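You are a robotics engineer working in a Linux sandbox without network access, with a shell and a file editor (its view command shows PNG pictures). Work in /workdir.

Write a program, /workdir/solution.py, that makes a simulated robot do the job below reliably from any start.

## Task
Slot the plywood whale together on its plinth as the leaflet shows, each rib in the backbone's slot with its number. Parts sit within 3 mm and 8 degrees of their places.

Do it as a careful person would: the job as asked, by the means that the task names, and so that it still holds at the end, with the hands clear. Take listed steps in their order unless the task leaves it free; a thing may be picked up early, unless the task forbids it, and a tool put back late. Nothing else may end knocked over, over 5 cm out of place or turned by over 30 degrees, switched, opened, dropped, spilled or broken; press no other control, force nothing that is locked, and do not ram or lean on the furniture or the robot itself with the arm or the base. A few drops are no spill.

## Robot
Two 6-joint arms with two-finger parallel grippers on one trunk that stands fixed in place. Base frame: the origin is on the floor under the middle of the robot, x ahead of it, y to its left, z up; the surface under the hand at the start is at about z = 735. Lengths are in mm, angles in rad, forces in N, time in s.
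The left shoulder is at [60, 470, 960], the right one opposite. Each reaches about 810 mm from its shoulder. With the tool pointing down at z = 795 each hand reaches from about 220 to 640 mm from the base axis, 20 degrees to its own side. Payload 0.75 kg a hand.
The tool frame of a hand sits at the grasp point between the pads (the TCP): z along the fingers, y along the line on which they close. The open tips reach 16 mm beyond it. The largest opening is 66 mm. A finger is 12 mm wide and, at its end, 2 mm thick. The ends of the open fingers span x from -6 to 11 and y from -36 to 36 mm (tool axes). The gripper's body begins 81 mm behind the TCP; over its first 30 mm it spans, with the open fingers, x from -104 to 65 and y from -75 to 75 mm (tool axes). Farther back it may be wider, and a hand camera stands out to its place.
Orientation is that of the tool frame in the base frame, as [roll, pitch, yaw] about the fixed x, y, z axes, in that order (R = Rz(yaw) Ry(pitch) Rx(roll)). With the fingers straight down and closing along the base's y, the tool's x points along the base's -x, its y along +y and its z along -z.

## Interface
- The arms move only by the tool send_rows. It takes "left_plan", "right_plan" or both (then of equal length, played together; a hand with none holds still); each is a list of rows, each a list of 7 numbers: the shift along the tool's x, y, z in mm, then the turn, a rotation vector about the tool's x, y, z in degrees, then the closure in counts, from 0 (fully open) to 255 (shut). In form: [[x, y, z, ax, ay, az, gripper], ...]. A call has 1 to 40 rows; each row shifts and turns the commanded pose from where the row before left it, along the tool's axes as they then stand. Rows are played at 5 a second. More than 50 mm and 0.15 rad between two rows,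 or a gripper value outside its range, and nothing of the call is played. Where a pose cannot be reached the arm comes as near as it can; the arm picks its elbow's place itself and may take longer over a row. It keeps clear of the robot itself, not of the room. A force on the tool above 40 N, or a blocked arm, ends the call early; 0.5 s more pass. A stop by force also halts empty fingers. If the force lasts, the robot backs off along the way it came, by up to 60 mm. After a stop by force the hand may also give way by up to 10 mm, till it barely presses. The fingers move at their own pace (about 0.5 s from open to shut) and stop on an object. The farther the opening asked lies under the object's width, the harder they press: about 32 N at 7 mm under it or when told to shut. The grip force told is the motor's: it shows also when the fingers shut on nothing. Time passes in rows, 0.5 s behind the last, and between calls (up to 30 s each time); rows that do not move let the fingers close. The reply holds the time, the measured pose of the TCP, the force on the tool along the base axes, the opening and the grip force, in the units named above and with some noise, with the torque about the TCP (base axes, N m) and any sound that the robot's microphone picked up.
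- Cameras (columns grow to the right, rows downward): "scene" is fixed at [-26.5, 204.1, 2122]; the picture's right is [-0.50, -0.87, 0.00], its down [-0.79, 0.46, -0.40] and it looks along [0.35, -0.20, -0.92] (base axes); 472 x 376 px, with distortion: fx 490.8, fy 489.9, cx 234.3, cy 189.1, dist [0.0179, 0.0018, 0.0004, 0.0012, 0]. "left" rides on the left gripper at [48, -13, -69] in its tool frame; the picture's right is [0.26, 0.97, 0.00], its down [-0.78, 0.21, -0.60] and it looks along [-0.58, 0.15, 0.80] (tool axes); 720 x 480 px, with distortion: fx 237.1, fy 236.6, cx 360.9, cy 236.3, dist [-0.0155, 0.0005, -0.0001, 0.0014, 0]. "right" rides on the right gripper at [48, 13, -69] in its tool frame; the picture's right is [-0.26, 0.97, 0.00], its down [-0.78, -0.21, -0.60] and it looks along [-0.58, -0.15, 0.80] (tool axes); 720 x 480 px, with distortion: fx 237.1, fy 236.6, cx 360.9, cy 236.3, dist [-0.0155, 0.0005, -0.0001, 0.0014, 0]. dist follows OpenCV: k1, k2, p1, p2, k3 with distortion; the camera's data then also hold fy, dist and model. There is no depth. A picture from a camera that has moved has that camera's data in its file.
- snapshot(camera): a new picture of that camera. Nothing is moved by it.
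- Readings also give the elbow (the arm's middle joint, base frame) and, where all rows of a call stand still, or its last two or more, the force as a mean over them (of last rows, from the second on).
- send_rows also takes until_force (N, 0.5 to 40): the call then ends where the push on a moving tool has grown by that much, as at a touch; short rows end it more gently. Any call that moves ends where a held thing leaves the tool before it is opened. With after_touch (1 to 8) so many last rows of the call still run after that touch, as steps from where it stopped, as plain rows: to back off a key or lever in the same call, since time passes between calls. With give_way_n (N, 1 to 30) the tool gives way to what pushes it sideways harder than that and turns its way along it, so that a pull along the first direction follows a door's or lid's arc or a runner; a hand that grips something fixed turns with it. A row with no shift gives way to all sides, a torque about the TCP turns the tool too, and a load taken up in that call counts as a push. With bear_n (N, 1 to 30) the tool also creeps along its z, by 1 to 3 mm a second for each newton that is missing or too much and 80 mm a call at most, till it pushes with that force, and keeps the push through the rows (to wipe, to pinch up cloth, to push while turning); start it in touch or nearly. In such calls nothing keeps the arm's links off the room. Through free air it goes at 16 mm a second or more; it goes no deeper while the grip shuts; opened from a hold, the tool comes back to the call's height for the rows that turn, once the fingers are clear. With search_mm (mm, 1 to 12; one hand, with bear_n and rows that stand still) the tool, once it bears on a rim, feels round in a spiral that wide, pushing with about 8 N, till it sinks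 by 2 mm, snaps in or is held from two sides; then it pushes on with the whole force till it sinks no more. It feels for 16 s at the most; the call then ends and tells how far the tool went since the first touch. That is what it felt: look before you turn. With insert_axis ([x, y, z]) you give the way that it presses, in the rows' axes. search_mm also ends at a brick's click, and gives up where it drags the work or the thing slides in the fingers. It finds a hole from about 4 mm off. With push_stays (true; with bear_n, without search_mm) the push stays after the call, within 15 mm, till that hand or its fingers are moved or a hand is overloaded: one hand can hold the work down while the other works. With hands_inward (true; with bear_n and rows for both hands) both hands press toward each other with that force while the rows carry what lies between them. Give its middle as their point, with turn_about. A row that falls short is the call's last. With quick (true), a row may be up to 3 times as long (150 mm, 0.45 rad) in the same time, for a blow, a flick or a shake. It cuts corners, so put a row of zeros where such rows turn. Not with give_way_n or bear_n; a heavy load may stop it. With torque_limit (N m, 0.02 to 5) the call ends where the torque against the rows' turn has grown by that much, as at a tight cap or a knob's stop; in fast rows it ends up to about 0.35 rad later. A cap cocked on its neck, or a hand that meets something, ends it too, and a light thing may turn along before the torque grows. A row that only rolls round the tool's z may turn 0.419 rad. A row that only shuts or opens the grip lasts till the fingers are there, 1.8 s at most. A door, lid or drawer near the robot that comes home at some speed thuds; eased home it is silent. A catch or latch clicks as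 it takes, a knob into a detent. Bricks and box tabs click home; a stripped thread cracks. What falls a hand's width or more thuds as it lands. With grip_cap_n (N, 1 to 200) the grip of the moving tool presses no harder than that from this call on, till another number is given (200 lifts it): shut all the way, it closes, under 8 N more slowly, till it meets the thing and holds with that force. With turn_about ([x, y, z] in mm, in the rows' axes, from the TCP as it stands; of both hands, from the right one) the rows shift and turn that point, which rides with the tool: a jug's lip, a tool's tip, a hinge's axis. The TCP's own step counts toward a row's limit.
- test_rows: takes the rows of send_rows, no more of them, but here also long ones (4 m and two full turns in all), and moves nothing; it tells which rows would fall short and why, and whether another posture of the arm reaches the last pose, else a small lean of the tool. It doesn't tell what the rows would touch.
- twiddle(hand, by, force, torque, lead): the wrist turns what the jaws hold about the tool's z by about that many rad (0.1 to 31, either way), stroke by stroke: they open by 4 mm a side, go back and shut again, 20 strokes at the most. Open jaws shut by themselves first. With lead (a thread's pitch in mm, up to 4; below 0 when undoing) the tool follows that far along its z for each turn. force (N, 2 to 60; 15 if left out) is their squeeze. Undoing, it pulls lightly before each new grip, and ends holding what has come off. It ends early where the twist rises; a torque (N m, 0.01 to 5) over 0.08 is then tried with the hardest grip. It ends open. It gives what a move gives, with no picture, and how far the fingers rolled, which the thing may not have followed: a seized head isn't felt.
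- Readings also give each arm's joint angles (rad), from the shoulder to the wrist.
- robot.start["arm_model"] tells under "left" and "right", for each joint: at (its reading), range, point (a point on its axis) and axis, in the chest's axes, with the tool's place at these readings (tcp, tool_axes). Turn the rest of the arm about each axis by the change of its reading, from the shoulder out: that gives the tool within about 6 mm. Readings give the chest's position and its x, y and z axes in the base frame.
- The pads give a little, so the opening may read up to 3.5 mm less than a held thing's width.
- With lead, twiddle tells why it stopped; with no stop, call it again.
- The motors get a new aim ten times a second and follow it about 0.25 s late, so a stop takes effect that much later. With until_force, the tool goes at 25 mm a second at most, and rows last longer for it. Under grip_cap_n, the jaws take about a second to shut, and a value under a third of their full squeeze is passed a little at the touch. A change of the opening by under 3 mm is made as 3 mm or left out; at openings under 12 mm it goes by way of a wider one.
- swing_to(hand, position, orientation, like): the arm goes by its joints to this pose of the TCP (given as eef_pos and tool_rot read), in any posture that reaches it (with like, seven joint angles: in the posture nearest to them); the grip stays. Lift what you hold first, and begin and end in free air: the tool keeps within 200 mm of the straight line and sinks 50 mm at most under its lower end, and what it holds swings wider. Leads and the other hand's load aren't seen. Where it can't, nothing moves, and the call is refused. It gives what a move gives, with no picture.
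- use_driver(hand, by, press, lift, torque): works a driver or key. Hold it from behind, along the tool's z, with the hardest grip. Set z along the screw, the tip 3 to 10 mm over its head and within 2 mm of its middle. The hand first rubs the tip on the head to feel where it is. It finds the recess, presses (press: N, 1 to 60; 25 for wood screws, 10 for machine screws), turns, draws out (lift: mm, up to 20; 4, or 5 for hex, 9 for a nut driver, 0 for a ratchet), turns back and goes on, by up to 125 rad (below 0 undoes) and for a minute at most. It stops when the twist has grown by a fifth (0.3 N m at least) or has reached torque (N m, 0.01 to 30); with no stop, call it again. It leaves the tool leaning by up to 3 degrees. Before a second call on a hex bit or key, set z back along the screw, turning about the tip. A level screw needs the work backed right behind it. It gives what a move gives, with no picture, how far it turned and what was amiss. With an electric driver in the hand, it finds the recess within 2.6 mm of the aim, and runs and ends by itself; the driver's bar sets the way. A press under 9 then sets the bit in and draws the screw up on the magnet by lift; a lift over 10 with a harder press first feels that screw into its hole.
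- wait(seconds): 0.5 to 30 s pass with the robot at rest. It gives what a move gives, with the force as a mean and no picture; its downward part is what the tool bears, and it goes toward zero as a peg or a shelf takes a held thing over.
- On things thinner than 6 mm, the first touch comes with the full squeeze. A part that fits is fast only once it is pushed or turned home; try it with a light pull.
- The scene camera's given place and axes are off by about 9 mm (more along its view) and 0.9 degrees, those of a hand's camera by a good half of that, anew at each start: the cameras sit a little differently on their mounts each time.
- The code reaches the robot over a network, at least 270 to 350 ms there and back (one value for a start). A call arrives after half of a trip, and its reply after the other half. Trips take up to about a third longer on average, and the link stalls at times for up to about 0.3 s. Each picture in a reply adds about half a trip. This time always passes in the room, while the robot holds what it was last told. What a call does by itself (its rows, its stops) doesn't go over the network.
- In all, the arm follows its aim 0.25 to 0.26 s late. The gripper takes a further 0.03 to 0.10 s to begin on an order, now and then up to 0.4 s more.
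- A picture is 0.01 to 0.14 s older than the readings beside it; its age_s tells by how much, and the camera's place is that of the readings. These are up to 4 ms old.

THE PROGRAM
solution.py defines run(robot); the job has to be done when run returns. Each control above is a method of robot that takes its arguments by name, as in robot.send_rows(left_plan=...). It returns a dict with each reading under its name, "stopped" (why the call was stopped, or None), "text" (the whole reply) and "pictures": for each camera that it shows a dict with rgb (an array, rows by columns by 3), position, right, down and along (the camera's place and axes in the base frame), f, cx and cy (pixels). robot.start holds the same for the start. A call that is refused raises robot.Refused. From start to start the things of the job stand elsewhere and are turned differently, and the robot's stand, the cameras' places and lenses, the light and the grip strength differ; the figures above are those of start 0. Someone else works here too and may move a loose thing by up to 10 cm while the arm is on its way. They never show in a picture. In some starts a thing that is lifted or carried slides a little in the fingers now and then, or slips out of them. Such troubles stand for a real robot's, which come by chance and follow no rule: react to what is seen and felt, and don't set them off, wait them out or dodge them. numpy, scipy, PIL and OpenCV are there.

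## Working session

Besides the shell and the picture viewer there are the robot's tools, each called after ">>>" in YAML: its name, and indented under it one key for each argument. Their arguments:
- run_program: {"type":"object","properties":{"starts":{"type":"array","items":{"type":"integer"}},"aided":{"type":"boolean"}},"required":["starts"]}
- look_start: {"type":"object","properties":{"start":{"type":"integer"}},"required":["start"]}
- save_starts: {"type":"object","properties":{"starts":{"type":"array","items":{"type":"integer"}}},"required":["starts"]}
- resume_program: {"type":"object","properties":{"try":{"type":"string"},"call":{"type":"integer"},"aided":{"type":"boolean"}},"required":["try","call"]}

Start 0 reads:
t: 0.0
left_eef_pos: [287.4, 7.9, 948.0]
left_tool_rot: [3.126, -0.009, 3.135]
left_wrist_force: [-0.2, 0.2, 0.2]
left_ft_torque: [0.02, -0.01, 0.01]
left_opening: 65.9
left_gripper_force: 0.0
left_joint angles: [1.114, 0.606, 0.0, 1.049, 0.002, 1.504, 1.107]
left_elbow: [157.0, 273.1, 1173.3]
right_eef_pos: [422.3, -397.2, 977.7]
right_tool_rot: [-3.136, -0.014, -3.138]
right_wrist_force: [0.6, -0.4, -0.5]
right_ft_torque: [-0.01, -0.02, -0.02]
right_opening: 65.9
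right_gripper_force: 0.1
right_joint angles: [0.199, 0.077, 0.0, 1.752, -0.002, 1.326, 0.195]
right_elbow: [141.1, -453.9, 1253.8]
chest position: [0.1, 0.1, 959.9]
chest axes: [[1.0, 0.0, 0.0], [0.0, 1.0, 0.0], [0.0, 0.0, 1.0]]
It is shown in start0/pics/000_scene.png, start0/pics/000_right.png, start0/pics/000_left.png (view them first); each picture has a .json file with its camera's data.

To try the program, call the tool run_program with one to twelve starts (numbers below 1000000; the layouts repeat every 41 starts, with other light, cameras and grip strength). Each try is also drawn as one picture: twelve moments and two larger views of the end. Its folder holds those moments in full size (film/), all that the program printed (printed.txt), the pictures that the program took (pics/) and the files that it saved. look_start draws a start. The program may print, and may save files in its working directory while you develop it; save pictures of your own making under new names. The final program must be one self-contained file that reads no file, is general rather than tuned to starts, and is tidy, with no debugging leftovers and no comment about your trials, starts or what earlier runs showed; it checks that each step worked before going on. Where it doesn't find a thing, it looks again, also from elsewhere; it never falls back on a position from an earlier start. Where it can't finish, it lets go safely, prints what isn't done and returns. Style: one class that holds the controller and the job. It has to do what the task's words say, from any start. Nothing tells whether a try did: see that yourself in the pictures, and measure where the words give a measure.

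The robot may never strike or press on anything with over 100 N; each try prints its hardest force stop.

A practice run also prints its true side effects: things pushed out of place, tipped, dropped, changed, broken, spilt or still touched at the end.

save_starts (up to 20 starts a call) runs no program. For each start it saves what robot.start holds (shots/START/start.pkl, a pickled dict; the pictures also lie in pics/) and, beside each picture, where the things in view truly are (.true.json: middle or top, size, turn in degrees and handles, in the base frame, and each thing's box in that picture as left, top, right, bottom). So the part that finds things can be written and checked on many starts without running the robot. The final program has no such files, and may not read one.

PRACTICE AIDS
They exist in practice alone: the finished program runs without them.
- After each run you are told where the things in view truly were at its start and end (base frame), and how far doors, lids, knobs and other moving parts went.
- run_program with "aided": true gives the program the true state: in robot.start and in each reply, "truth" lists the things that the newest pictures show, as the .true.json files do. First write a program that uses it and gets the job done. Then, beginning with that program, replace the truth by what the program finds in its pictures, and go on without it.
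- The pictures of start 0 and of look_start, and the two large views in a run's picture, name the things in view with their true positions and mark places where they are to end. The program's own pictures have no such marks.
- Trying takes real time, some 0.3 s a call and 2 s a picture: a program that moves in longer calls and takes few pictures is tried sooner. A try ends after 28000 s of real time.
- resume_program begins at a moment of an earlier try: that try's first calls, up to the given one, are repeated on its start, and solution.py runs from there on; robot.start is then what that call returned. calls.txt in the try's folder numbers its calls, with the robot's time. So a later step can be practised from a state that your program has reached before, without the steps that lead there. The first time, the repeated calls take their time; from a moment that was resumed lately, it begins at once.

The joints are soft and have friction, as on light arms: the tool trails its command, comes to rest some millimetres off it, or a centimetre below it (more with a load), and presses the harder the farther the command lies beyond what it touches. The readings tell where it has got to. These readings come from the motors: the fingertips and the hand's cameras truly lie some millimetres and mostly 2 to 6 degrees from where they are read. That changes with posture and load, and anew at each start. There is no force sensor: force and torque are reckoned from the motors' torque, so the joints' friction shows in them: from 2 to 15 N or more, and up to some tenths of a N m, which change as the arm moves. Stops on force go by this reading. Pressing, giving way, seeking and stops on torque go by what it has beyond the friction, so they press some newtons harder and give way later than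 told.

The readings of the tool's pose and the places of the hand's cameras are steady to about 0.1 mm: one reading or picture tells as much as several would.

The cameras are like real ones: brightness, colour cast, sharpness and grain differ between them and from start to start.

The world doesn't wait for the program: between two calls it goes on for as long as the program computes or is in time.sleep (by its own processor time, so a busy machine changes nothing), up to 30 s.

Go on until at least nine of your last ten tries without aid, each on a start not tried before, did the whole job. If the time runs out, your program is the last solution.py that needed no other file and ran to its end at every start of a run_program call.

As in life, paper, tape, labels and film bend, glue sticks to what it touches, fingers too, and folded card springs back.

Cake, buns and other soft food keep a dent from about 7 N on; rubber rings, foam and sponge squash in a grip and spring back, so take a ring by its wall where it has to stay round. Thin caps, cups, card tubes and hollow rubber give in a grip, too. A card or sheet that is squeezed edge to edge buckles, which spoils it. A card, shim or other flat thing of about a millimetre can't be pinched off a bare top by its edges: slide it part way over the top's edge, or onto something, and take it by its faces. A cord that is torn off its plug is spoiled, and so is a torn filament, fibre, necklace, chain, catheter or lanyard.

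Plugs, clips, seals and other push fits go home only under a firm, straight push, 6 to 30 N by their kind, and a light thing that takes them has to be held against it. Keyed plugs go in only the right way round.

```bash
cd /workdir; ls -laR . | head -50; cat start0/pics/*.json; nproc; free -g; python3 -V; python3 -c "import cv2, scipy, numpy; print(cv2.__version__, scipy.__version__, numpy.__version__)"
```

```text
.:
total 16
drwxr-xr-x  4 agent agent 4096 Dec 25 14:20 .
drwxr-xr-x 22 root  root  4096 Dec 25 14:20 ..
drwxr-xr-x  2 agent agent 4096 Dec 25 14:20 pics
drwxr-xr-x  3 agent agent 4096 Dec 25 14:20 start0

./pics:
total 8
drwxr-xr-x 2 agent agent 4096 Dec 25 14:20 .
drwxr-xr-x 4 agent agent 4096 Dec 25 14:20 ..

./start0:
total 12
drwxr-xr-x 3 agent agent 4096 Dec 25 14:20 .
drwxr-xr-x 4 agent agent 4096 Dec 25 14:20 ..
drwxr-xr-x 2 agent agent 4096 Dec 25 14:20 pics

./start0/pics:
total 1128
drwxr-xr-x 2 agent agent   4096 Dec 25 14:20 .
drwxr-xr-x 3 agent agent   4096 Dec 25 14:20 ..
-rw-r--r-- 1 agent agent    270 Jan  1  1970 000_left.json
-rw-r--r-- 1 agent agent 445438 Jan  1  1970 000_left.png
-rw-r--r-- 1 agent agent    277 Jan  1  1970 000_right.json
-rw-r--r-- 1 agent agent 431942 Jan  1  1970 000_right.png
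-rw-r--r-- 1 agent agent    273 Jan  1  1970 000_scene.json
-rw-r--r-- 1 agent agent 253653 Jan  1  1970 000_scene.png
{"position": [238.6, -4.1, 1017.5], "right": [-0.2492, 0.9683, 0.0185], "down": [0.7821, 0.19, 0.5934], "along": [0.5711, 0.1623, -0.8046], "f": 237.1, "cx": 360.9, "cy": 236.3, "fy": 236.6, "dist": [-0.0155, 0.0005, -0.0001, 0.0014, 0], "model": "radial", "age_s": 0.1}{"position": [375.6, -384.3, 1047.7], "right": [0.2533, 0.9674, -0.0065], "down": [0.785, -0.2016, 0.5857], "along": [0.5652, -0.1535, -0.8105], "f": 237.1, "cx": 360.9, "cy": 236.3, "fy": 236.6, "dist": [-0.0155, 0.0005, -0.0001, 0.0014, 0], "model": "radial", "age_s": 0.105}{"position": [-26.5, 204.1, 2122.0], "right": [-0.4973, -0.8676, 0.0], "down": [-0.7947, 0.4556, -0.401], "along": [0.3479, -0.1994, -0.9161], "f": 490.8, "cx": 234.3, "cy": 189.1, "fy": 489.9, "dist": [0.0179, 0.0018, 0.0004, 0.0012, 0], "model": "radial", "age_s": 0.098}2
               total        used        free      shared  buff/cache   available
Mem:               3           0           3           0           0           3
Swap:              0           0           0
Python 3.13.15
4.12.0 1.16.1 2.3.5
```

View /workdir/start0/pics/000_scene.png

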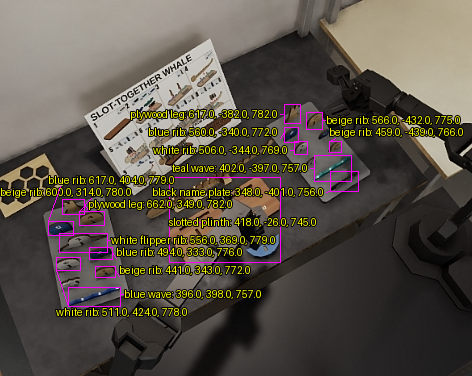

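View /workdir/start0/pics/000_left.png

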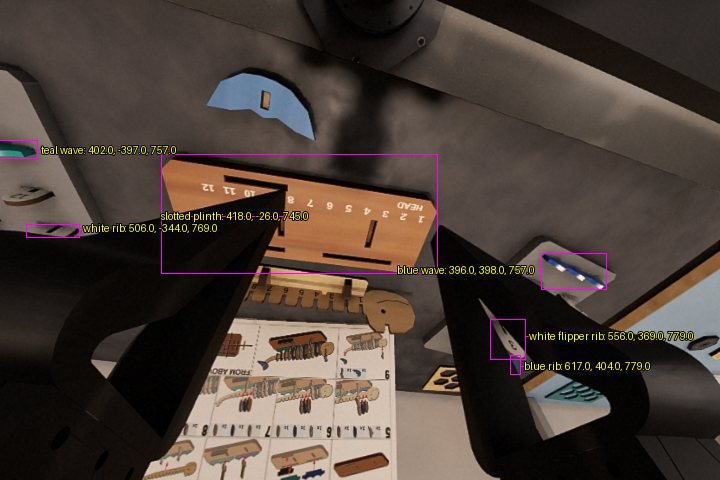

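View /workdir/start0/pics/000_right.png

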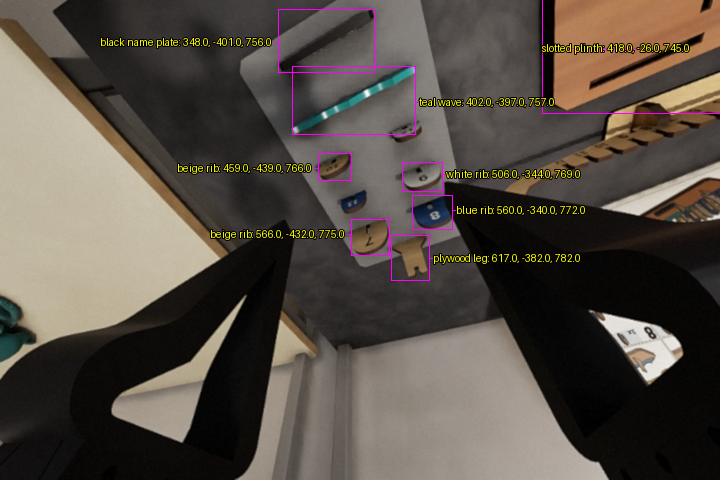

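>>> save_starts:
  starts: [0,1,2,3,4,5,6,7,8,9,10,11,12,13,14,15,16,17,18,19]

```text
shots/0: start.pkl, pics/000_scene.true.json, pics/000_right.true.json, pics/000_left.true.json
shots/1: start.pkl, pics/000_scene.true.json, pics/000_right.true.json, pics/000_left.true.json
shots/2: start.pkl, pics/000_scene.true.json, pics/000_right.true.json, pics/000_left.true.json
shots/3: start.pkl, pics/000_scene.true.json, pics/000_right.true.json, pics/000_left.true.json
shots/4: start.pkl, pics/000_scene.true.json, pics/000_right.true.json, pics/000_left.true.json
shots/5: start.pkl, pics/000_scene.true.json, pics/000_right.true.json, pics/000_left.true.json
shots/6: start.pkl, pics/000_scene.true.json, pics/000_right.true.json, pics/000_left.true.json
shots/7: start.pkl, pics/000_scene.true.json, pics/000_right.true.json, pics/000_left.true.json
shots/8: start.pkl, pics/000_scene.true.json, pics/000_right.true.json, pics/000_left.true.json
shots/9: start.pkl, pics/000_scene.true.json, pics/000_right.true.json, pics/000_left.true.json
shots/10: start.pkl, pics/000_scene.true.json, pics/000_right.true.json, pics/000_left.true.json
shots/11: start.pkl, pics/000_scene.true.json, pics/000_right.true.json, pics/000_left.true.json
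shots/12: start.pkl, pics/000_scene.true.json, pics/000_right.true.json, pics/000_left.true.json
shots/13: start.pkl, pics/000_scene.true.json, pics/000_right.true.json, pics/000_left.true.json
shots/14: start.pkl, pics/000_scene.true.json, pics/000_right.true.json, pics/000_left.true.json
shots/15: start.pkl, pics/000_scene.true.json, pics/000_right.true.json, pics/000_left.true.json
shots/16: start.pkl, pics/000_scene.true.json, pics/000_right.true.json, pics/000_left.true.json
shots/17: start.pkl, pics/000_scene.true.json, pics/000_right.true.json, pics/000_left.true.json
shots/18: start.pkl, pics/000_scene.true.json, pics/000_right.true.json, pics/000_left.true.json
shots/19: start.pkl, pics/000_scene.true.json, pics/000_right.true.json, pics/000_left.true.json
```

>>> look_start:
  start: 1

```text
t: 0.0
left_eef_pos: [282.7, 58.5, 1054.3]
left_tool_rot: [3.128, -0.009, 3.136]
left_wrist_force: [1.0, 0.4, 0.1]
left_ft_torque: [0.01, 0.0, 0.02]
left_opening: 65.9
left_gripper_force: 0.1
left_joint angles: [1.075, 0.41, 0.0, 1.019, 0.002, 1.73, 1.07]
left_elbow: [143.1, 317.1, 1211.1]
right_eef_pos: [396.7, -295.9, 1037.0]
right_tool_rot: [-3.135, -0.012, -3.138]
right_wrist_force: [0.7, -0.2, -0.4]
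right_ft_torque: [-0.01, -0.02, -0.01]
right_opening: 65.9
right_gripper_force: 0.0
right_joint angles: [0.476, 0.077, 0.0, 1.553, 0.0, 1.525, 0.473]
right_elbow: [132.9, -431.9, 1255.0]
chest position: [0.0, -0.1, 960.0]
chest axes: [[1.0, 0.0, 0.0], [0.0, 1.0, 0.0], [0.0, 0.0, 1.0]]
pictures: runs/002_start1/pics/000_scene.png, runs/002_start1/pics/000_right.png, runs/002_start1/pics/000_left.png
```

```bash
cd /workdir; ls shots/0/pics; for c in scene left right; do echo $c; cat shots/0/pics/000_$c.true.json; echo; done; python3 -c "
import pickle
s=pickle.load(open('shots/0/start.pkl','rb'))
for k,v in s.items():
    if k!='pictures': print(k, repr(v)[:3000])
for k,v in s['pictures'].items():
    print(k,{a:(b if a!='rgb' else b.shape) for a,b in v.items()})
"
```

```text
000_left.json
000_left.png
000_left.true.json
000_right.json
000_right.png
000_right.true.json
000_scene.json
000_scene.png
000_scene.true.json
scene
{"time_s": 0.0, "things": [{"name": "slotted plinth", "centre": [418.0, -26.0, 745.0], "size": [330.0, 126.0, 20.0], "yaw": -85.0, "tilt": 0, "foot_top_z": [735.0, 755.0], "box": [169, 177, 280, 262]}, {"name": "plywood leg", "centre": [662.0, 349.0, 782.0], "size": [56.0, 6.0, 86.0], "yaw": -100.0, "tilt": 0, "foot_top_z": [739.0, 825.0], "box": [62, 199, 84, 214]}, {"name": "plywood leg", "centre": [617.0, -382.0, 782.0], "size": [56.0, 6.0, 86.0], "yaw": -86.0, "tilt": 0, "foot_top_z": [739.0, 825.0], "box": [284, 104, 300, 123]}, {"name": "blue wave", "centre": [396.0, 398.0, 757.0], "size": [140.0, 6.0, 36.0], "yaw": -100.0, "tilt": 0, "foot_top_z": [739.0, 775.0], "box": [68, 287, 120, 306]}, {"name": "teal wave", "centre": [402.0, -397.0, 757.0], "size": [140.0, 6.0, 36.0], "yaw": -86.0, "tilt": 0, "foot_top_z": [739.0, 775.0], "box": [314, 155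, 351, 181]}, {"name": "black name plate", "centre": [348.0, -401.0, 756.0], "size": [96.0, 6.0, 34.0], "yaw": -86.0, "tilt": 0, "foot_top_z": [739.0, 773.0], "box": [330, 171, 358, 191]}, {"name": "beige rib", "centre": [441.0, 343.0, 772.0], "size": [52.0, 6.0, 67.0], "yaw": -100.0, "tilt": 0, "foot_top_z": [739.0, 806.0], "box": [95, 266, 115, 277]}, {"name": "blue rib", "centre": [494.0, 333.0, 776.0], "size": [58.0, 6.0, 74.0], "yaw": -100.0, "tilt": 0, "foot_top_z": [739.0, 813.0], "box": [89, 247, 112, 259]}, {"name": "white flipper rib", "centre": [556.0, 369.0, 779.0], "size": [138.0, 6.0, 80.0], "yaw": -100.0, "tilt": 0, "foot_top_z": [739.0, 819.0], "box": [59, 233, 107, 252]}, {"name": "beige rib", "centre": [600.0, 314.0, 780.0], "size": [64.0, 6.0, 83.0], "yaw": -100.0, "tilt": 0, "foot_top_z": [739.0, 822.0], "box": [79, 211, 104, 225]}, {"name": "blue rib", "centre": [617.0, 404.0, 779.0], "size": [62.0, 6.0, 81.0], "yaw": -100.0, "tilt": 0, "foot_top_z": [739.0, 820.0], "box": [48, 221, 73, 235]}, {"name": "white rib", "centre": [511.0, 424.0, 778.0], "size": [59.0, 6.0, 77.0], "yaw": -100.0, "tilt": 0, "foot_top_z": [739.0, 816.0], "box": [56, 257, 80, 270]}, {"name": "beige rib", "centre": [566.0, -432.0, 775.0], "size": [55.0, 6.0, 73.0], "yaw": -86.0, "tilt": 0, "foot_top_z": [739.0, 812.0], "box": [306, 112, 322, 129]}, {"name": "blue rib", "centre": [560.0, -340.0, 772.0], "size": [50.0, 6.0, 67.0], "yaw": -86.0, "tilt": 0, "foot_top_z": [739.0, 806.0], "box": [284, 127, 298, 142]}, {"name": "white rib", "centre": [506.0, -344.0, 769.0], "size": [45.0, 6.0, 60.0], "yaw": -86.0, "tilt": 0, "foot_top_z": [739.0, 799.0], "box": [294, 141, 307, 154]}, {"name": "beige rib", "centre": [459.0, -439.0, 766.0], "size": [40.0, 6.0, 54.0], "yaw": -86.0, "tilt":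 0, "foot_top_z": [739.0, 793.0], "box": [329, 141, 341, 152]}]}
left
{"time_s": 0.0, "things": [{"name": "slotted plinth", "centre": [418.0, -26.0, 745.0], "size": [330.0, 126.0, 20.0], "yaw": -85.0, "tilt": 0, "foot_top_z": [735.0, 755.0], "box": [161, 154, 437, 273]}, {"name": "plywood leg", "centre": [662.0, 349.0, 782.0], "size": [56.0, 6.0, 86.0], "yaw": -100.0, "tilt": 0, "foot_top_z": [739.0, 825.0]}, {"name": "plywood leg", "centre": [617.0, -382.0, 782.0], "size": [56.0, 6.0, 86.0], "yaw": -86.0, "tilt": 0, "foot_top_z": [739.0, 825.0]}, {"name": "blue wave", "centre": [396.0, 398.0, 757.0], "size": [140.0, 6.0, 36.0], "yaw": -100.0, "tilt": 0, "foot_top_z": [739.0, 775.0], "box": [541, 253, 606, 289]}, {"name": "teal wave", "centre": [402.0, -397.0, 757.0], "size": [140.0, 6.0, 36.0], "yaw": -86.0, "tilt": 0, "foot_top_z": [739.0, 775.0], "box": [-11, 140, 37, 158]}, {"name": "black name plate", "centre": [348.0, -401.0, 756.0], "size": [96.0, 6.0, 34.0], "yaw": -86.0, "tilt": 0, "foot_top_z": [739.0, 773.0]}, {"name": "beige rib", "centre": [441.0, 343.0, 772.0], "size": [52.0, 6.0, 67.0], "yaw": -100.0, "tilt": 0, "foot_top_z": [739.0, 806.0]}, {"name": "blue rib", "centre": [494.0, 333.0, 776.0], "size": [58.0, 6.0, 74.0], "yaw": -100.0, "tilt": 0, "foot_top_z": [739.0, 813.0]}, {"name": "white flipper rib", "centre": [556.0, 369.0, 779.0], "size": [138.0, 6.0, 80.0], "yaw": -100.0, "tilt": 0, "foot_top_z": [739.0, 819.0], "box": [490, 319, 525, 359]}, {"name": "beige rib", "centre": [600.0, 314.0, 780.0], "size": [64.0, 6.0, 83.0], "yaw": -100.0, "tilt": 0, "foot_top_z": [739.0, 822.0]}, {"name": "blue rib", "centre": [617.0, 404.0, 779.0], "size": [62.0, 6.0, 81.0], "yaw": -100.0, "tilt": 0, "foot_top_z": [739.0, 820.0], "box": [510, 355, 520, 374]}, {"name":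 "white rib", "centre": [511.0, 424.0, 778.0], "size": [59.0, 6.0, 77.0], "yaw": -100.0, "tilt": 0, "foot_top_z": [739.0, 816.0]}, {"name": "beige rib", "centre": [566.0, -432.0, 775.0], "size": [55.0, 6.0, 73.0], "yaw": -86.0, "tilt": 0, "foot_top_z": [739.0, 812.0]}, {"name": "blue rib", "centre": [560.0, -340.0, 772.0], "size": [50.0, 6.0, 67.0], "yaw": -86.0, "tilt": 0, "foot_top_z": [739.0, 806.0]}, {"name": "white rib", "centre": [506.0, -344.0, 769.0], "size": [45.0, 6.0, 60.0], "yaw": -86.0, "tilt": 0, "foot_top_z": [739.0, 799.0], "box": [26, 224, 79, 237]}, {"name": "beige rib", "centre": [459.0, -439.0, 766.0], "size": [40.0, 6.0, 54.0], "yaw": -86.0, "tilt": 0, "foot_top_z": [739.0, 793.0]}]}
right
{"time_s": 0.0, "things": [{"name": "slotted plinth", "centre": [418.0, -26.0, 745.0], "size": [330.0, 126.0, 20.0], "yaw": -85.0, "tilt": 0, "foot_top_z": [735.0, 755.0], "box": [542, -18, 738, 113]}, {"name": "plywood leg", "centre": [662.0, 349.0, 782.0], "size": [56.0, 6.0, 86.0], "yaw": -100.0, "tilt": 0, "foot_top_z": [739.0, 825.0]}, {"name": "plywood leg", "centre": [617.0, -382.0, 782.0], "size": [56.0, 6.0, 86.0], "yaw": -86.0, "tilt": 0, "foot_top_z": [739.0, 825.0], "box": [391, 235, 429, 280]}, {"name": "blue wave", "centre": [396.0, 398.0, 757.0], "size": [140.0, 6.0, 36.0], "yaw": -100.0, "tilt": 0, "foot_top_z": [739.0, 775.0]}, {"name": "teal wave", "centre": [402.0, -397.0, 757.0], "size": [140.0, 6.0, 36.0], "yaw": -86.0, "tilt": 0, "foot_top_z": [739.0, 775.0], "box": [292, 66, 415, 134]}, {"name": "black name plate", "centre": [348.0, -401.0, 756.0], "size": [96.0, 6.0, 34.0], "yaw": -86.0, "tilt": 0, "foot_top_z": [739.0, 773.0], "box": [278, 9, 374, 72]}, {"name": "beige rib", "centre": [441.0, 343.0, 772.0], "size": [52.0, 6.0, 67.0], "yaw":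 -100.0, "tilt": 0, "foot_top_z": [739.0, 806.0]}, {"name": "blue rib", "centre": [494.0, 333.0, 776.0], "size": [58.0, 6.0, 74.0], "yaw": -100.0, "tilt": 0, "foot_top_z": [739.0, 813.0]}, {"name": "white flipper rib", "centre": [556.0, 369.0, 779.0], "size": [138.0, 6.0, 80.0], "yaw": -100.0, "tilt": 0, "foot_top_z": [739.0, 819.0]}, {"name": "beige rib", "centre": [600.0, 314.0, 780.0], "size": [64.0, 6.0, 83.0], "yaw": -100.0, "tilt": 0, "foot_top_z": [739.0, 822.0]}, {"name": "blue rib", "centre": [617.0, 404.0, 779.0], "size": [62.0, 6.0, 81.0], "yaw": -100.0, "tilt": 0, "foot_top_z": [739.0, 820.0]}, {"name": "white rib", "centre": [511.0, 424.0, 778.0], "size": [59.0, 6.0, 77.0], "yaw": -100.0, "tilt": 0, "foot_top_z": [739.0, 816.0]}, {"name": "beige rib", "centre": [566.0, -432.0, 775.0], "size": [55.0, 6.0, 73.0], "yaw": -86.0, "tilt": 0, "foot_top_z": [739.0, 812.0], "box": [351, 219, 389, 255]}, {"name": "blue rib", "centre": [560.0, -340.0, 772.0], "size": [50.0, 6.0, 67.0], "yaw": -86.0, "tilt": 0, "foot_top_z": [739.0, 806.0], "box": [412, 195, 452, 229]}, {"name": "white rib", "centre": [506.0, -344.0, 769.0], "size": [45.0, 6.0, 60.0], "yaw": -86.0, "tilt": 0, "foot_top_z": [739.0, 799.0], "box": [402, 162, 442, 191]}, {"name": "beige rib", "centre": [459.0, -439.0, 766.0], "size": [40.0, 6.0, 54.0], "yaw": -86.0, "tilt": 0, "foot_top_z": [739.0, 793.0], "box": [318, 153, 351, 180]}]}
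stopped None
text 't: 0.0\nleft_eef_pos: [287.4, 7.9, 948.0]\nleft_tool_rot: [3.126, -0.009, 3.135]\nleft_wrist_force: [-0.2, 0.2, 0.2]\nleft_ft_torque: [0.02, -0.01, 0.01]\nleft_opening: 65.9\nleft_gripper_force: 0.0\nleft_joint angles: [1.114, 0.606, 0.0, 1.049, 0.002, 1.504, 1.107]\nleft_elbow: [157.0, 273.1, 1173.3]\nright_eef_pos: [422.3, -397.2, 977.7]\nright_tool_rot: [-3.136, -0.014, -3.138]\nright_wrist_force: [0.6, -0.4, -0.5]\nright_ft_torque: [-0.01, -0.02, -0.02]\nright_opening: 65.9\nright_gripper_force: 0.1\nright_joint angles: [0.199, 0.077, 0.0, 1.752, -0.002, 1.326, 0.195]\nright_elbow: [141.1, -453.9, 1253.8]\nchest position: [0.1, 0.1, 959.9]\nchest axes: [[1.0, 0.0, 0.0], [0.0, 1.0, 0.0], [0.0, 0.0, 1.0]]'
t 0.0
left_eef_pos [287.4, 7.9, 948.0]
left_tool_rot [3.126, -0.009, 3.135]
left_wrist_force [-0.2, 0.2, 0.2]
left_ft_torque [0.02, -0.01, 0.01]
left_opening 65.9
left_gripper_force 0.0
left_joint angles [1.114, 0.606, 0.0, 1.049, 0.002, 1.504, 1.107]
left_elbow [157.0, 273.1, 1173.3]
right_eef_pos [422.3, -397.2, 977.7]
right_tool_rot [-3.136, -0.014, -3.138]
right_wrist_force [0.6, -0.4, -0.5]
right_ft_torque [-0.01, -0.02, -0.02]
right_opening 65.9
right_gripper_force 0.1
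right_joint angles [0.199, 0.077, 0.0, 1.752, -0.002, 1.326, 0.195]
right_elbow [141.1, -453.9, 1253.8]
chest position [0.1, 0.1, 959.9]
chest axes [[1.0, 0.0, 0.0], [0.0, 1.0, 0.0], [0.0, 0.0, 1.0]]
arm_model {'left': {'at': [1.11369, 0.6058, 0.0, 1.04807, 0.00105, 1.50535, 1.10619], 'range': [[-3.05433, 3.05433], [-1.81514, 1.22173], [0.0, 0.0], [0.03491, 3.10669], [-3.05433, 3.05433], [-1.8326, 2.19911], [-3.05433, 3.05433]], 'point': [[60.0, 470.0, -48.0], [60.0, 470.0, 0.0], [60.0, 470.0, 0.0], [157.0, 272.8, 212.7], [244.9, 93.9, 196.1], [288.9, 4.5, 187.8], [288.0, 6.1, 83.0]], 'axis': [[0.0, 0.0, -1.0], [0.8974, 0.4413, 0.0], [0.0, 0.0, 0.0], [0.8974, 0.4413, 0.0], [-0.4398, 0.8943, 0.0831], [0.8973, 0.4414, -0.001], [0.0088, -0.0155, 0.9998]], 'slides': [False, False, False, False, False, False, False], 'tcp': [287.3, 7.6, -12.0], 'tool_axes': [[-0.9999, 0.0066, 0.0081], [0.0067, 0.9999, 0.0154], [-0.008, 0.0155, -0.9998]]}, 'right': {'at': [0.19914, 0.07749, 0.0, 1.75318, -0.0014, 1.3268, 0.19548], 'range': [[-3.05433, 3.05433], [-1.81514, 1.22173], [0.0, 0.0], [0.03491, 3.10669], [-3.05433, 3.05433], [-1.8326, 2.19911], [-3.05433, 3.05433]], 'point': [[60.0, -470.0, -48.1], [60.0, -470.0, 0.0], [60.0, -470.0, 0.0], [141.0, -453.7, 294.5], [330.5, -415.4, 243.1], [425.2, -396.3, 217.4], [423.6, -396.8, 112.7]], 'axis': [[0.0, 0.0, 1.0], [-0.1978, 0.9802, 0.0], [0.0, 0.0, 0.0], [-0.1978, 0.9802, 0.0], [0.9473, 0.1911, -0.257], [-0.1981, 0.9802, -0.0014], [-0.0153, -0.0045, -0.9999]], 'slides': [False, False, False, False, False, False, False], 'tcp': [422.2, -397.2, 17.7], 'tool_axes': [[-0.9999, -0.0031, 0.0145], [-0.0032, 1.0, -0.0045], [-0.0145, -0.0045, -0.9999]]}}
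scene {'position': array([ -26.5,  204.1, 2122. ]), 'right': array([-0.4973, -0.8676,  0.    ]), 'down': array([-0.7947,  0.4556, -0.401 ]), 'along': array([ 0.3479, -0.1994, -0.9161]), 'f': 490.8, 'cx': 234.3, 'cy': 189.1, 'fy': 489.9, 'dist': array([0.0179, 0.0018, 0.0004, 0.0012, 0.    ]), 'model': 'radial', 'age_s': 0.098, 'rgb': (376, 472, 3)}
right {'position': array([ 375.6, -384.3, 1047.7]), 'right': array([ 0.2533,  0.9674, -0.0065]), 'down': array([ 0.785 , -0.2016,  0.5857]), 'along': array([ 0.5652, -0.1535, -0.8105]), 'f': 237.1, 'cx': 360.9, 'cy': 236.3, 'fy': 236.6, 'dist': array([-0.0155,  0.0005, -0.0001,  0.0014,  0.    ]), 'model': 'radial', 'age_s': 0.105, 'rgb': (480, 720, 3)}
left {'position': array([ 238.6,   -4.1, 1017.5]), 'right': array([-0.2492,  0.9683,  0.0185]), 'down': array([0.7821, 0.19  , 0.5934]), 'along': array([ 0.5711,  0.1623, -0.8046]), 'f': 237.1, 'cx': 360.9, 'cy': 236.3, 'fy': 236.6, 'dist': array([-0.0155,  0.0005, -0.0001,  0.0014,  0.    ]), 'model': 'radial', 'age_s': 0.1, 'rgb': (480, 720, 3)}
```

View /workdir/runs/002_start1/pics/000_left.png

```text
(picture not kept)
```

```bash
cd /workdir; mkdir -p v; cat > mk.py <<'E'
import pickle,cv2,numpy as np
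ims=[]
for s in range(6):
    d=pickle.load(open(f'shots/{s}/start.pkl','rb'))
    ims.append(d['pictures']['scene']['rgb'][:,:,::-1])
cv2.imwrite('v/a.png',cv2.resize(ims[0],None,fx=3,fy=3,interpolation=cv2.INTER_CUBIC))
cv2.imwrite('v/b.png',np.vstack([np.hstack(ims[:3]),np.hstack(ims[3:])]))
E
python3 mk.py
```

```text
(no output)
```

View /workdir/v/a.png

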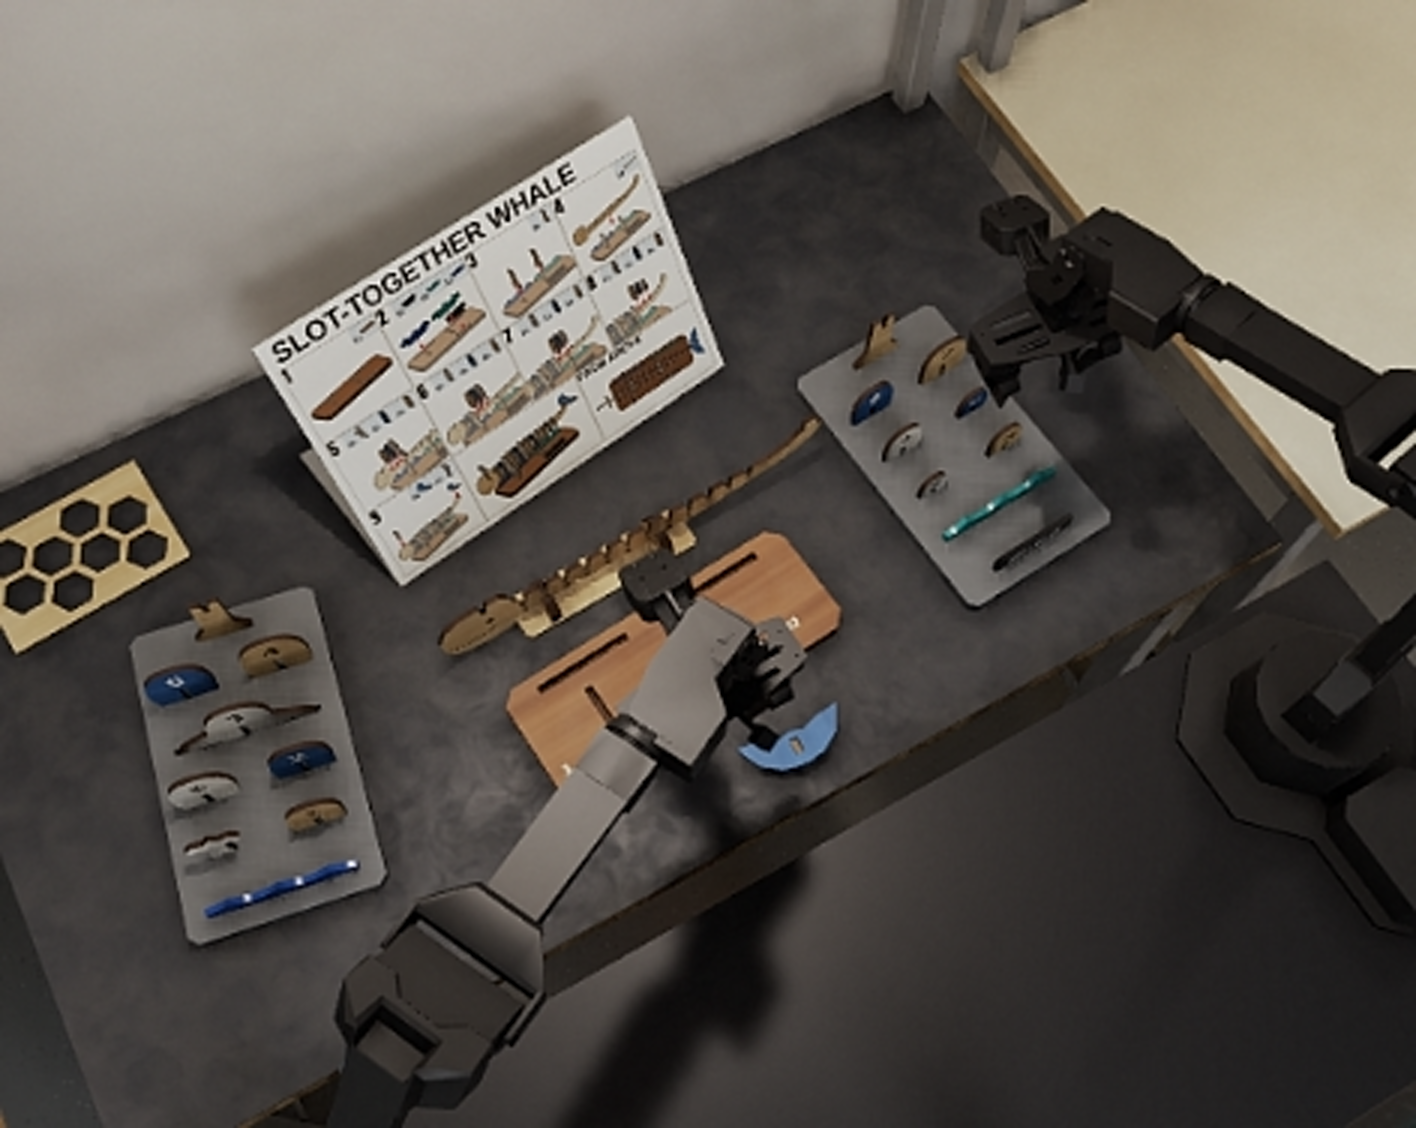

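View /workdir/v/b.png

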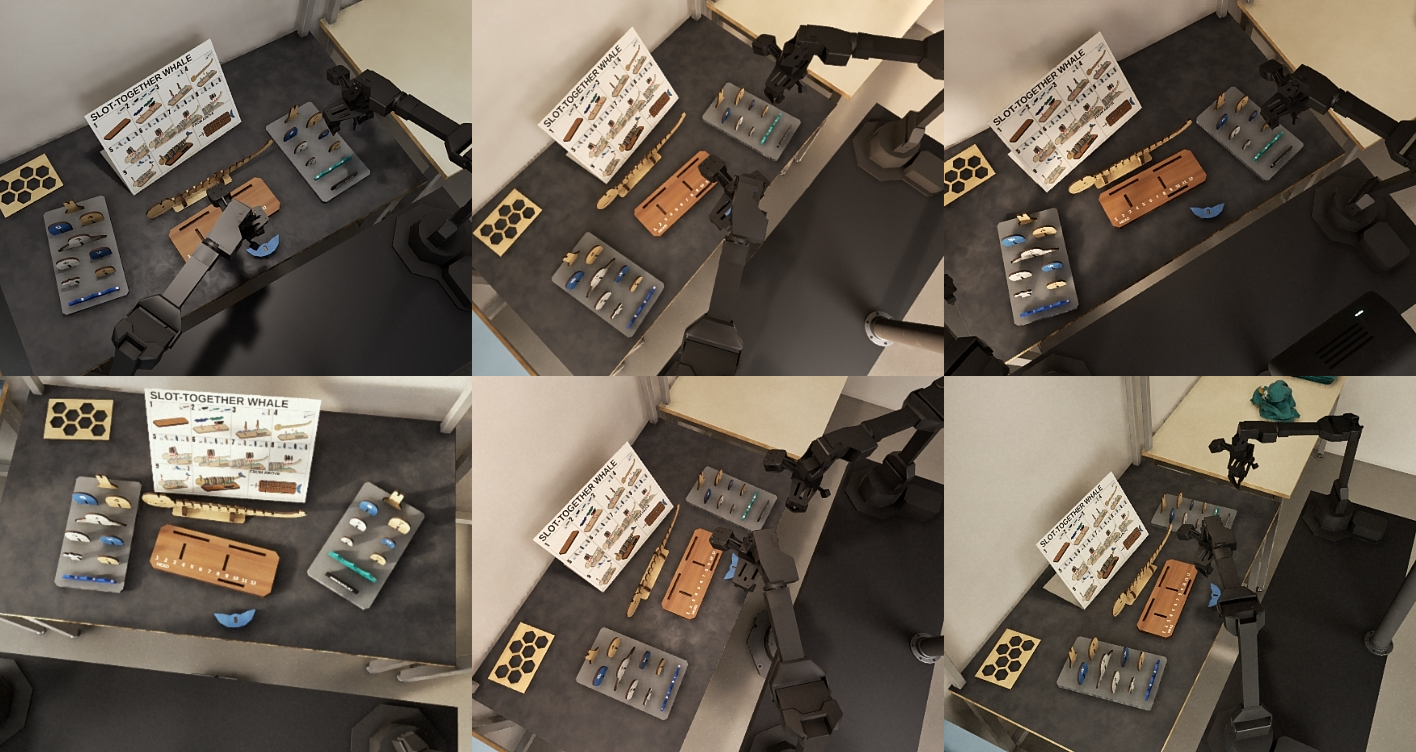

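```bash
cd /workdir; cat > lib.py <<'E'
import numpy as np, cv2, pickle, json
from scipy.spatial.transform import Rotation as Rot
def camR(p): return np.array([p['right'],p['down'],p['along']],float).T
def K(p): return np.array([[p['f'],0,p['cx']],[0,p.get('fy',p['f']),p['cy']],[0,0,1.]])
def proj(p,X):
    X=np.asarray(X,float).reshape(-1,3)
    c=(X-np.asarray(p['position']))@camR(p)
    return cv2.projectPoints(c,np.zeros(3),np.zeros(3),K(p),np.asarray(p['dist'],float))[0].reshape(-1,2)
def rays(p,uv):
    n=cv2.undistortPoints(np.asarray(uv,float).reshape(-1,1,2),K(p),np.asarray(p['dist'],float)).reshape(-1,2)
    return np.c_[n,np.ones(len(n))]@camR(p).T
def onz(p,uv,z):
    r=rays(p,uv); o=np.asarray(p['position'])
    return o+r*((z-o[2])/r[:,2:3])
def start(s): return pickle.load(open(f'/workdir/shots/{s}/start.pkl','rb'))
def truth(s): return json.load(open(f'/workdir/shots/{s}/pics/000_scene.true.json'))['things']
E
cat > mk.py <<'E'
from lib import *
d=start(0);p=d['pictures']['scene']
print(onz(p,np.array([[403,583],[722,366],[790,750],[520,630],[690,540]])/3,735))
print(onz(p,np.array([[445,645],[815,425]])/3,800))
for s in range(20):
    t=truth(s)
    print(s,len(t),[(x['name'][:9],x['centre'][:2],x['yaw']) for x in t if x['name'] in('slotted plinth','blue wave','teal wave')], start(s)['pictures']['scene']['position'], start(s)['pictures']['scene']['f'],start(s)['pictures']['left']['f'])
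print({x['name'] for s in range(20) for x in truth(s)})
E
python3 mk.py
```

```text
[[ 637.65364841  177.22698266  735.        ]
 [ 698.71730324 -235.6186739   735.        ]
 [ 289.09673812  -74.57846741  735.        ]
 [ 532.02129627   96.81769099  735.        ]
 [ 533.73286812 -101.58658218  735.        ]]
[[ 527.82294213  171.15420882  800.        ]
 [ 556.6513729  -262.30943364  800.        ]]
0 16 [('slotted p', [418.0, -26.0], -85.0), ('blue wave', [396.0, 398.0], -100.0), ('teal wave', [402.0, -397.0], -86.0)] [ -26.5  204.1 2122. ] 490.8 237.1
1 16 [('slotted p', [493.0, 50.0], -95.0), ('blue wave', [337.0, 401.0], -82.0), ('teal wave', [403.0, -335.0], -82.0)] [ 205.9  236.5 1814.5] 330.6 237.1
2 16 [('slotted p', [452.0, -46.0], -92.0), ('blue wave', [297.0, 404.0], -105.0), ('teal wave', [374.0, -431.0], -77.0)] [ -82.2  203.8 2218. ] 502.9 237.1
3 16 [('slotted p', [485.0, -2.0], -99.0), ('blue wave', [392.0, 319.0], -90.0), ('teal wave', [505.0, -364.0], -117.0)] [ 122.4 -121.8 2052.8] 502.2 237.1
4 16 [('slotted p', [532.0, 50.0], -87.0), ('blue wave', [432.0, 428.0], -86.0), ('teal wave', [456.0, -281.0], -93.0)] [ 346.4  348.7 1779. ] 306.3 237.1
5 16 [('slotted p', [494.0, 61.0], -84.0), ('blue wave', [399.0, 379.0], -80.0), ('teal wave', [494.0, -355.0], -84.0)] [  23.2  997.6 2211.6] 502.9 237.1
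6 16 [('slotted p', [441.0, 7.0], -94.0), ('blue wave', [336.0, 384.0], -103.0), ('teal wave', [353.0, -364.0], -90.0)] [  66.5  182.8 1772.3] 381.1 237.1
7 16 [('slotted p', [520.0, 147.0], -88.0), ('blue wave', [473.0, 471.0], -86.0), ('teal wave', [499.0, -263.0], -97.0)] [ 338.4 -190.7 1860.7] 345.0 237.1
8 16 [('slotted p', [378.0, 19.0], -84.0), ('blue wave', [273.0, 429.0], -89.0), ('teal wave', [338.0, -335.0], -84.0)] [  49.   -22.6 1864.9] 399.0 237.1
9 16 [('slotted p', [495.0, 65.0], -85.0), ('blue wave', [409.0, 431.0], -73.0), ('teal wave', [396.0, -298.0], -96.0)] [ 238.7  244.7 1832.7] 369.2 237.1
10 16 [('slotted p', [475.0, -34.0], -83.0), ('blue wave', [379.0, 383.0], -78.0), ('teal wave', [458.0, -336.0], -93.0)] [ 100.    61.1 1776.1] 381.2 237.1
11 16 [('slotted p', [482.0, 63.0], -92.0), ('blue wave', [382.0, 434.0], -94.0), ('teal wave', [469.0, -359.0], -86.0)] [  37.6 -178.5 2109.2] 502.9 237.1
12 16 [('slotted p', [517.0, 62.0], -94.0), ('blue wave', [490.0, 483.0], -91.0), ('teal wave', [497.0, -308.0], -84.0)] [ 303.7  320.  1897.8] 366.8 237.1
13 16 [('slotted p', [433.0, -107.0], -94.0), ('blue wave', [404.0, 271.0], -90.0), ('teal wave', [355.0, -405.0], -89.0)] [ -30.2  -94.4 2107.6] 502.9 237.1
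14 16 [('slotted p', [411.0, 38.0], -93.0), ('blue wave', [349.0, 417.0], -88.0), ('teal wave', [367.0, -316.0], -117.0)] [ 128.1  -11.9 1833.6] 365.9 237.1
15 16 [('slotted p', [432.0, 69.0], -100.0), ('blue wave', [295.0, 449.0], -75.0), ('teal wave', [459.0, -266.0], -98.0)] [ 162.   912.6 1915.5] 438.9 237.1
16 16 [('slotted p', [465.0, 66.0], -91.0), ('blue wave', [443.0, 395.0], -77.0), ('teal wave', [382.0, -331.0], -91.0)] [ 176.    13.1 1842.6] 382.3 237.1
17 16 [('slotted p', [532.0, 113.0], -94.0), ('blue wave', [412.0, 440.0], -86.0), ('teal wave', [516.0, -301.0], -79.0)] [ 303.9 -100.4 1814.4] 371.5 237.1
18 16 [('slotted p', [440.0, 20.0], -84.0), ('blue wave', [331.0, 347.0], -89.0), ('teal wave', [405.0, -362.0], -106.0)] [ 231.4  131.2 1804.7] 348.3 237.1
19 16 [('slotted p', [442.0, -16.0], -88.0), ('blue wave', [416.0, 289.0], -77.0), ('teal wave', [430.0, -405.0], -104.0)] [ 247.2 -188.4 1835. ] 353.8 237.1
{'plywood leg', 'white flipper rib', 'beige rib', 'slotted plinth', 'black name plate', 'blue wave', 'blue rib', 'teal wave', 'white rib'}
```

```bash
cd /workdir; cat > base.py <<'E'
import numpy as np, cv2, pickle, time
from scipy.spatial.transform import Rotation as Rot
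DOWN=np.diag([-1.,1,-1])
def orient(yaw=0,pitch=0,roll=0):
    return Rot.from_euler('z',yaw,degrees=True).as_matrix()@Rot.from_euler('y',-pitch,degrees=True).as_matrix()@Rot.from_euler('x',roll,degrees=True).as_matrix()@DOWN
class B:
    def __init__(s,robot):
        s.r=robot; s.last=robot.start; s.n=0
        s.cmd={h:s.pose(h) for h in('left','right')}; s.g={'left':0,'right':0}
    def pose(s,h):
        return np.array(s.last[h+'_eef_pos']),Rot.from_euler('xyz',s.last[h+'_tool_rot']).as_matrix()
    def rows(s,h,p,R,g=None,step=40,n=None,frm=None):
        p0,R0=frm or s.cmd[h]; p=np.array(p,float)
        rv=Rot.from_matrix(R0.T@R).as_rotvec()
        n=n or max(1,int(np.ceil(max(np.linalg.norm(p-p0)/step,np.linalg.norm(rv)/0.13))))
        out=[];Rc=R0
        if g is not None: s.g[h]=g
        for i in range(n):
            out.append([*map(float,Rc.T@(p-p0)/n),*map(float,np.degrees(rv/n)),s.g[h]])
            Rc=Rc@Rot.from_rotvec(rv/n).as_matrix()
        return out
    def move(s,h,p,R=None,g=None,step=40,n=None,hold=0,**kw):
        R=s.cmd[h][1] if R is None else R
        rows=s.rows(h,p,R,g,step,n)+[[0,0,0,0,0,0,s.g[h]]]*hold
        s.last=s.r.send_rows(**{h+'_plan':rows},**kw)
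        s.cmd[h]=(np.array(p,float),R)
        q,Q=s.pose(h)
        print(h,'t',s.last['t'],'to',np.round(p,1),'err',np.round(q-p,1),np.round(np.degrees(Rot.from_matrix(Q@R.T).as_rotvec()),1),'F',s.last[h+'_wrist_force'],'op',s.last[h+'_opening'],s.last['stopped'],list(s.last.get('pictures',{})))
        return s.last
    def snap(s,c,tag=''):
        r=s.r.snapshot(camera=c); s.last=r
        pickle.dump(dict(r),open(f'snap_{s.n:03d}_{c}.pkl','wb')); print('snap',s.n,c,tag); s.n+=1
        return r['pictures'][c]
E
cat base.py > solution.py; cat >> solution.py <<'E'
def run(robot):
    b=B(robot)
    r=b.move('left',[400,80,1000],orient(0,20))
    print(r['text'])
    print([k for k in r])
    b.snap('left')
    for y,z,x in[(100,960,630),(20,960,645),(-100,960,660),(-100,870,620),(0,870,605),(100,870,590)]:
        b.move('left',[x,y,z],orient(0,55)); b.snap('left')
    b.move('left',[450,100,900],orient(0,20)); b.snap('left')
    b.move('left',[440,0,860],orient(0,0)); b.snap('left')
    b.move('left',[440,-80,860],orient(0,0)); b.snap('left')
    b.move('left',[440,200,900],orient(0,0)); 
    for x in(380,450,520,590):
        b.move('left',[x,370,860],orient(0,10)); b.snap('left')
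    for x in(380,450,520,590):
        b.move('right',[x,-390,860],orient(0,10)); b.snap('right')
    b.snap('scene')
E
```

```text
(no output)
```

>>> run_program:
  starts: [0]
  aided: true

```text
start 0: the program ran to its end; ended at 38 s after 38 calls; force stops 0; side effects: none; picture: runs/003_start0/film.png
truly, at the start (base frame, mm): slotted plinth middle [418.0, -26.0, 745.0], turned -85.0 degrees; plywood leg middle [662.0, 349.0, 782.0], turned -100.0 degrees; plywood leg middle [617.0, -382.0, 782.0], turned -86.0 degrees; blue wave middle [396.0, 398.0, 757.0], turned -100.0 degrees; teal wave middle [402.0, -397.0, 757.0], turned -86.0 degrees; black name plate middle [348.0, -401.0, 756.0], turned -86.0 degrees; beige rib middle [441.0, 343.0, 772.0], turned -100.0 degrees; blue rib middle [494.0, 333.0, 776.0], turned -100.0 degrees; white flipper rib middle [556.0, 369.0, 779.0], turned -100.0 degrees; beige rib middle [600.0, 314.0, 780.0], turned -100.0 degrees; blue rib middle [617.0, 404.0, 779.0], turned -100.0 degrees; white rib middle [511.0, 424.0, 778.0], turned -100.0 degrees; beige rib middle [566.0, -432.0, 775.0], turned -86.0 degrees; blue rib middle [560.0, -340.0, 772.0], turned -86.0 degrees; white rib middle [506.0, -344.0, 769.0], turned -86.0 degrees; beige rib middle [459.0, -439.0, 766.0], turned -86.0 degrees
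truly, at the end (base frame, mm): slotted plinth middle [418.0, -26.0, 745.0], turned -85.0 degrees; plywood leg middle [662.0, 349.0, 782.0], turned -100.0 degrees; plywood leg middle [617.0, -382.0, 782.0], turned -86.0 degrees; blue wave middle [396.0, 398.0, 757.0], turned -100.0 degrees; teal wave middle [402.0, -397.0, 757.0], turned -86.0 degrees; black name plate middle [348.0, -401.0, 756.0], turned -86.0 degrees; beige rib middle [441.0, 343.0, 772.0], turned -100.0 degrees; blue rib middle [494.0, 333.0, 776.0], turned -100.0 degrees; white flipper rib middle [556.0, 369.0, 779.0], turned -100.0 degrees; beige rib middle [600.0, 314.0, 780.0], turned -100.0 degrees; blue rib middle [617.0, 404.0, 779.0], turned -100.0 degrees; white rib middle [511.0, 424.0, 778.0], turned -100.0 degrees; beige rib middle [566.0, -432.0, 775.0], turned -86.0 degrees; blue rib middle [560.0, -340.0, 772.0], turned -86.0 degrees; white rib middle [506.0, -344.0, 769.0], turned -86.0 degrees; beige rib middle [459.0, -439.0, 766.0], turned -86.0 degrees
'left_ft_torque', 'left_opening', 'left_gripper_force', 'left_joint angles', 'left_elbow', 'right_eef_pos', 'right_tool_rot', 'right_wrist_force', 'right_ft_torque', 'right_opening', 'right_gripper_force', 'right_joint angles', 'right_elbow', "left joints allow a turn about the tool's z of", 'chest position', 'chest axes', 'truth', 'pictures']
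snap 0 left 
left t 4.1 to [630 100 960] err [-2.1  2.1 -1.1] [-0.4  1.1  0.4] F [-7.9, 8.3, -0.3] op 65.9 None []
snap 1 left 
left t 6.2 to [645  20 960] err [-5.8 25.8  0.8] [-0.4  0.5  0.1] F [-4.5, 4.6, 1.3] op 65.9 None []
snap 2 left 
left t 7.7 to [ 660 -100  960] err [-20.8 145.8   0.3] [-0.4  0.6  0.1] F [-3.4, 4.7, 1.5] op 65.9 None []
snap 3 left 
left t 9.7 to [ 620 -100  870] err [-22.8 146.4 -18.5] [0.5 1.7 0.3] F [11.1, -12.8, -4.6] op 65.9 None []
snap 4 left 
left t 11.6 to [605   0 870] err [-21.6 145.4 -12.3] [0.  1.3 0.6] F [6.2, -7.2, -4.7] op 65.9 None []
snap 5 left 
left t 13.5 to [590 100 870] err [-21.2 144.4  -9.6] [-0.4  1.2  0.5] F [6.3, -4.9, -4.5] op 65.9 None []
snap 6 left 
left t 15.9 to [450 100 900] err [-19.1 144.5  -5. ] [-0.4  0.  -0.2] F [6.4, -4.7, -2.5] op 65.9 None []
snap 7 left 
left t 18.0 to [440   0 860] err [-23.1 146.9   1.6] [-0.3  0.  -0.2] F [-6.4, 5.2, 0.4] op 65.9 None []
snap 8 left 
left t 19.7 to [440 -80 860] err [-24.1 145.2   1.5] [-0.2  0.3 -0.6] F [-7.1, 8.9, 0.1] op 65.9 None []
snap 9 left 
left t 22.6 to [440 200 900] err [-20.7 144.   -5.6] [-0.5  0.9  0. ] F [6.6, -2.2, -1.8] op 65.9 None []
left t 24.6 to [380 370 860] err [-20.8 142.2  -6.8] [-1.4  0.7 -0.1] F [6.1, 0.7, -2.3] op 65.9 None []
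snap 10 left 
left t 26.3 to [450 370 860] err [-25.7 142.2  -5.6] [-1.4  0.4  0. ] F [-6.0, -0.2, 0.1] op 65.9 None []
snap 11 left 
left t 28.0 to [520 370 860] err [-25.5 142.6  -4.2] [-1.3  0.4 -0. ] F [-7.3, -0.8, -0.2] op 65.9 None []
snap 12 left 
left t 29.7 to [590 370 860] err [-25.9 142.5  -6.3] [-1.4  0.6  0.1] F [-8.0, -1.2, 0.7] op 65.9 None []
snap 13 left 
right t 31.8 to [ 380 -390  860] err [3.5 0.  4.5] [ 0.3 -0.2 -0.3] F [3.3, 0.0, 2.6] op 65.9 None []
snap 14 right 
right t 33.5 to [ 450 -390  860] err [-2.1  0.2  0.5] [ 0.  -0.2  0.1] F [-5.7, -1.9, -0.3] op 65.9 None []
snap 15 right 
right t 35.2 to [ 520 -390  860] err [-3.4 -0.2  0.8] [ 0.  -0.1  0. ] F [-6.4, -1.1, 0.2] op 65.9 None []
snap 16 right 
right t 37.0 to [ 590 -390  860] err [-3.1  0.2  0.3] [-0. -0.  0.] F [-8.9, -1.8, 0.2] op 65.9 None []
snap 17 right 
snap 18 scene
```

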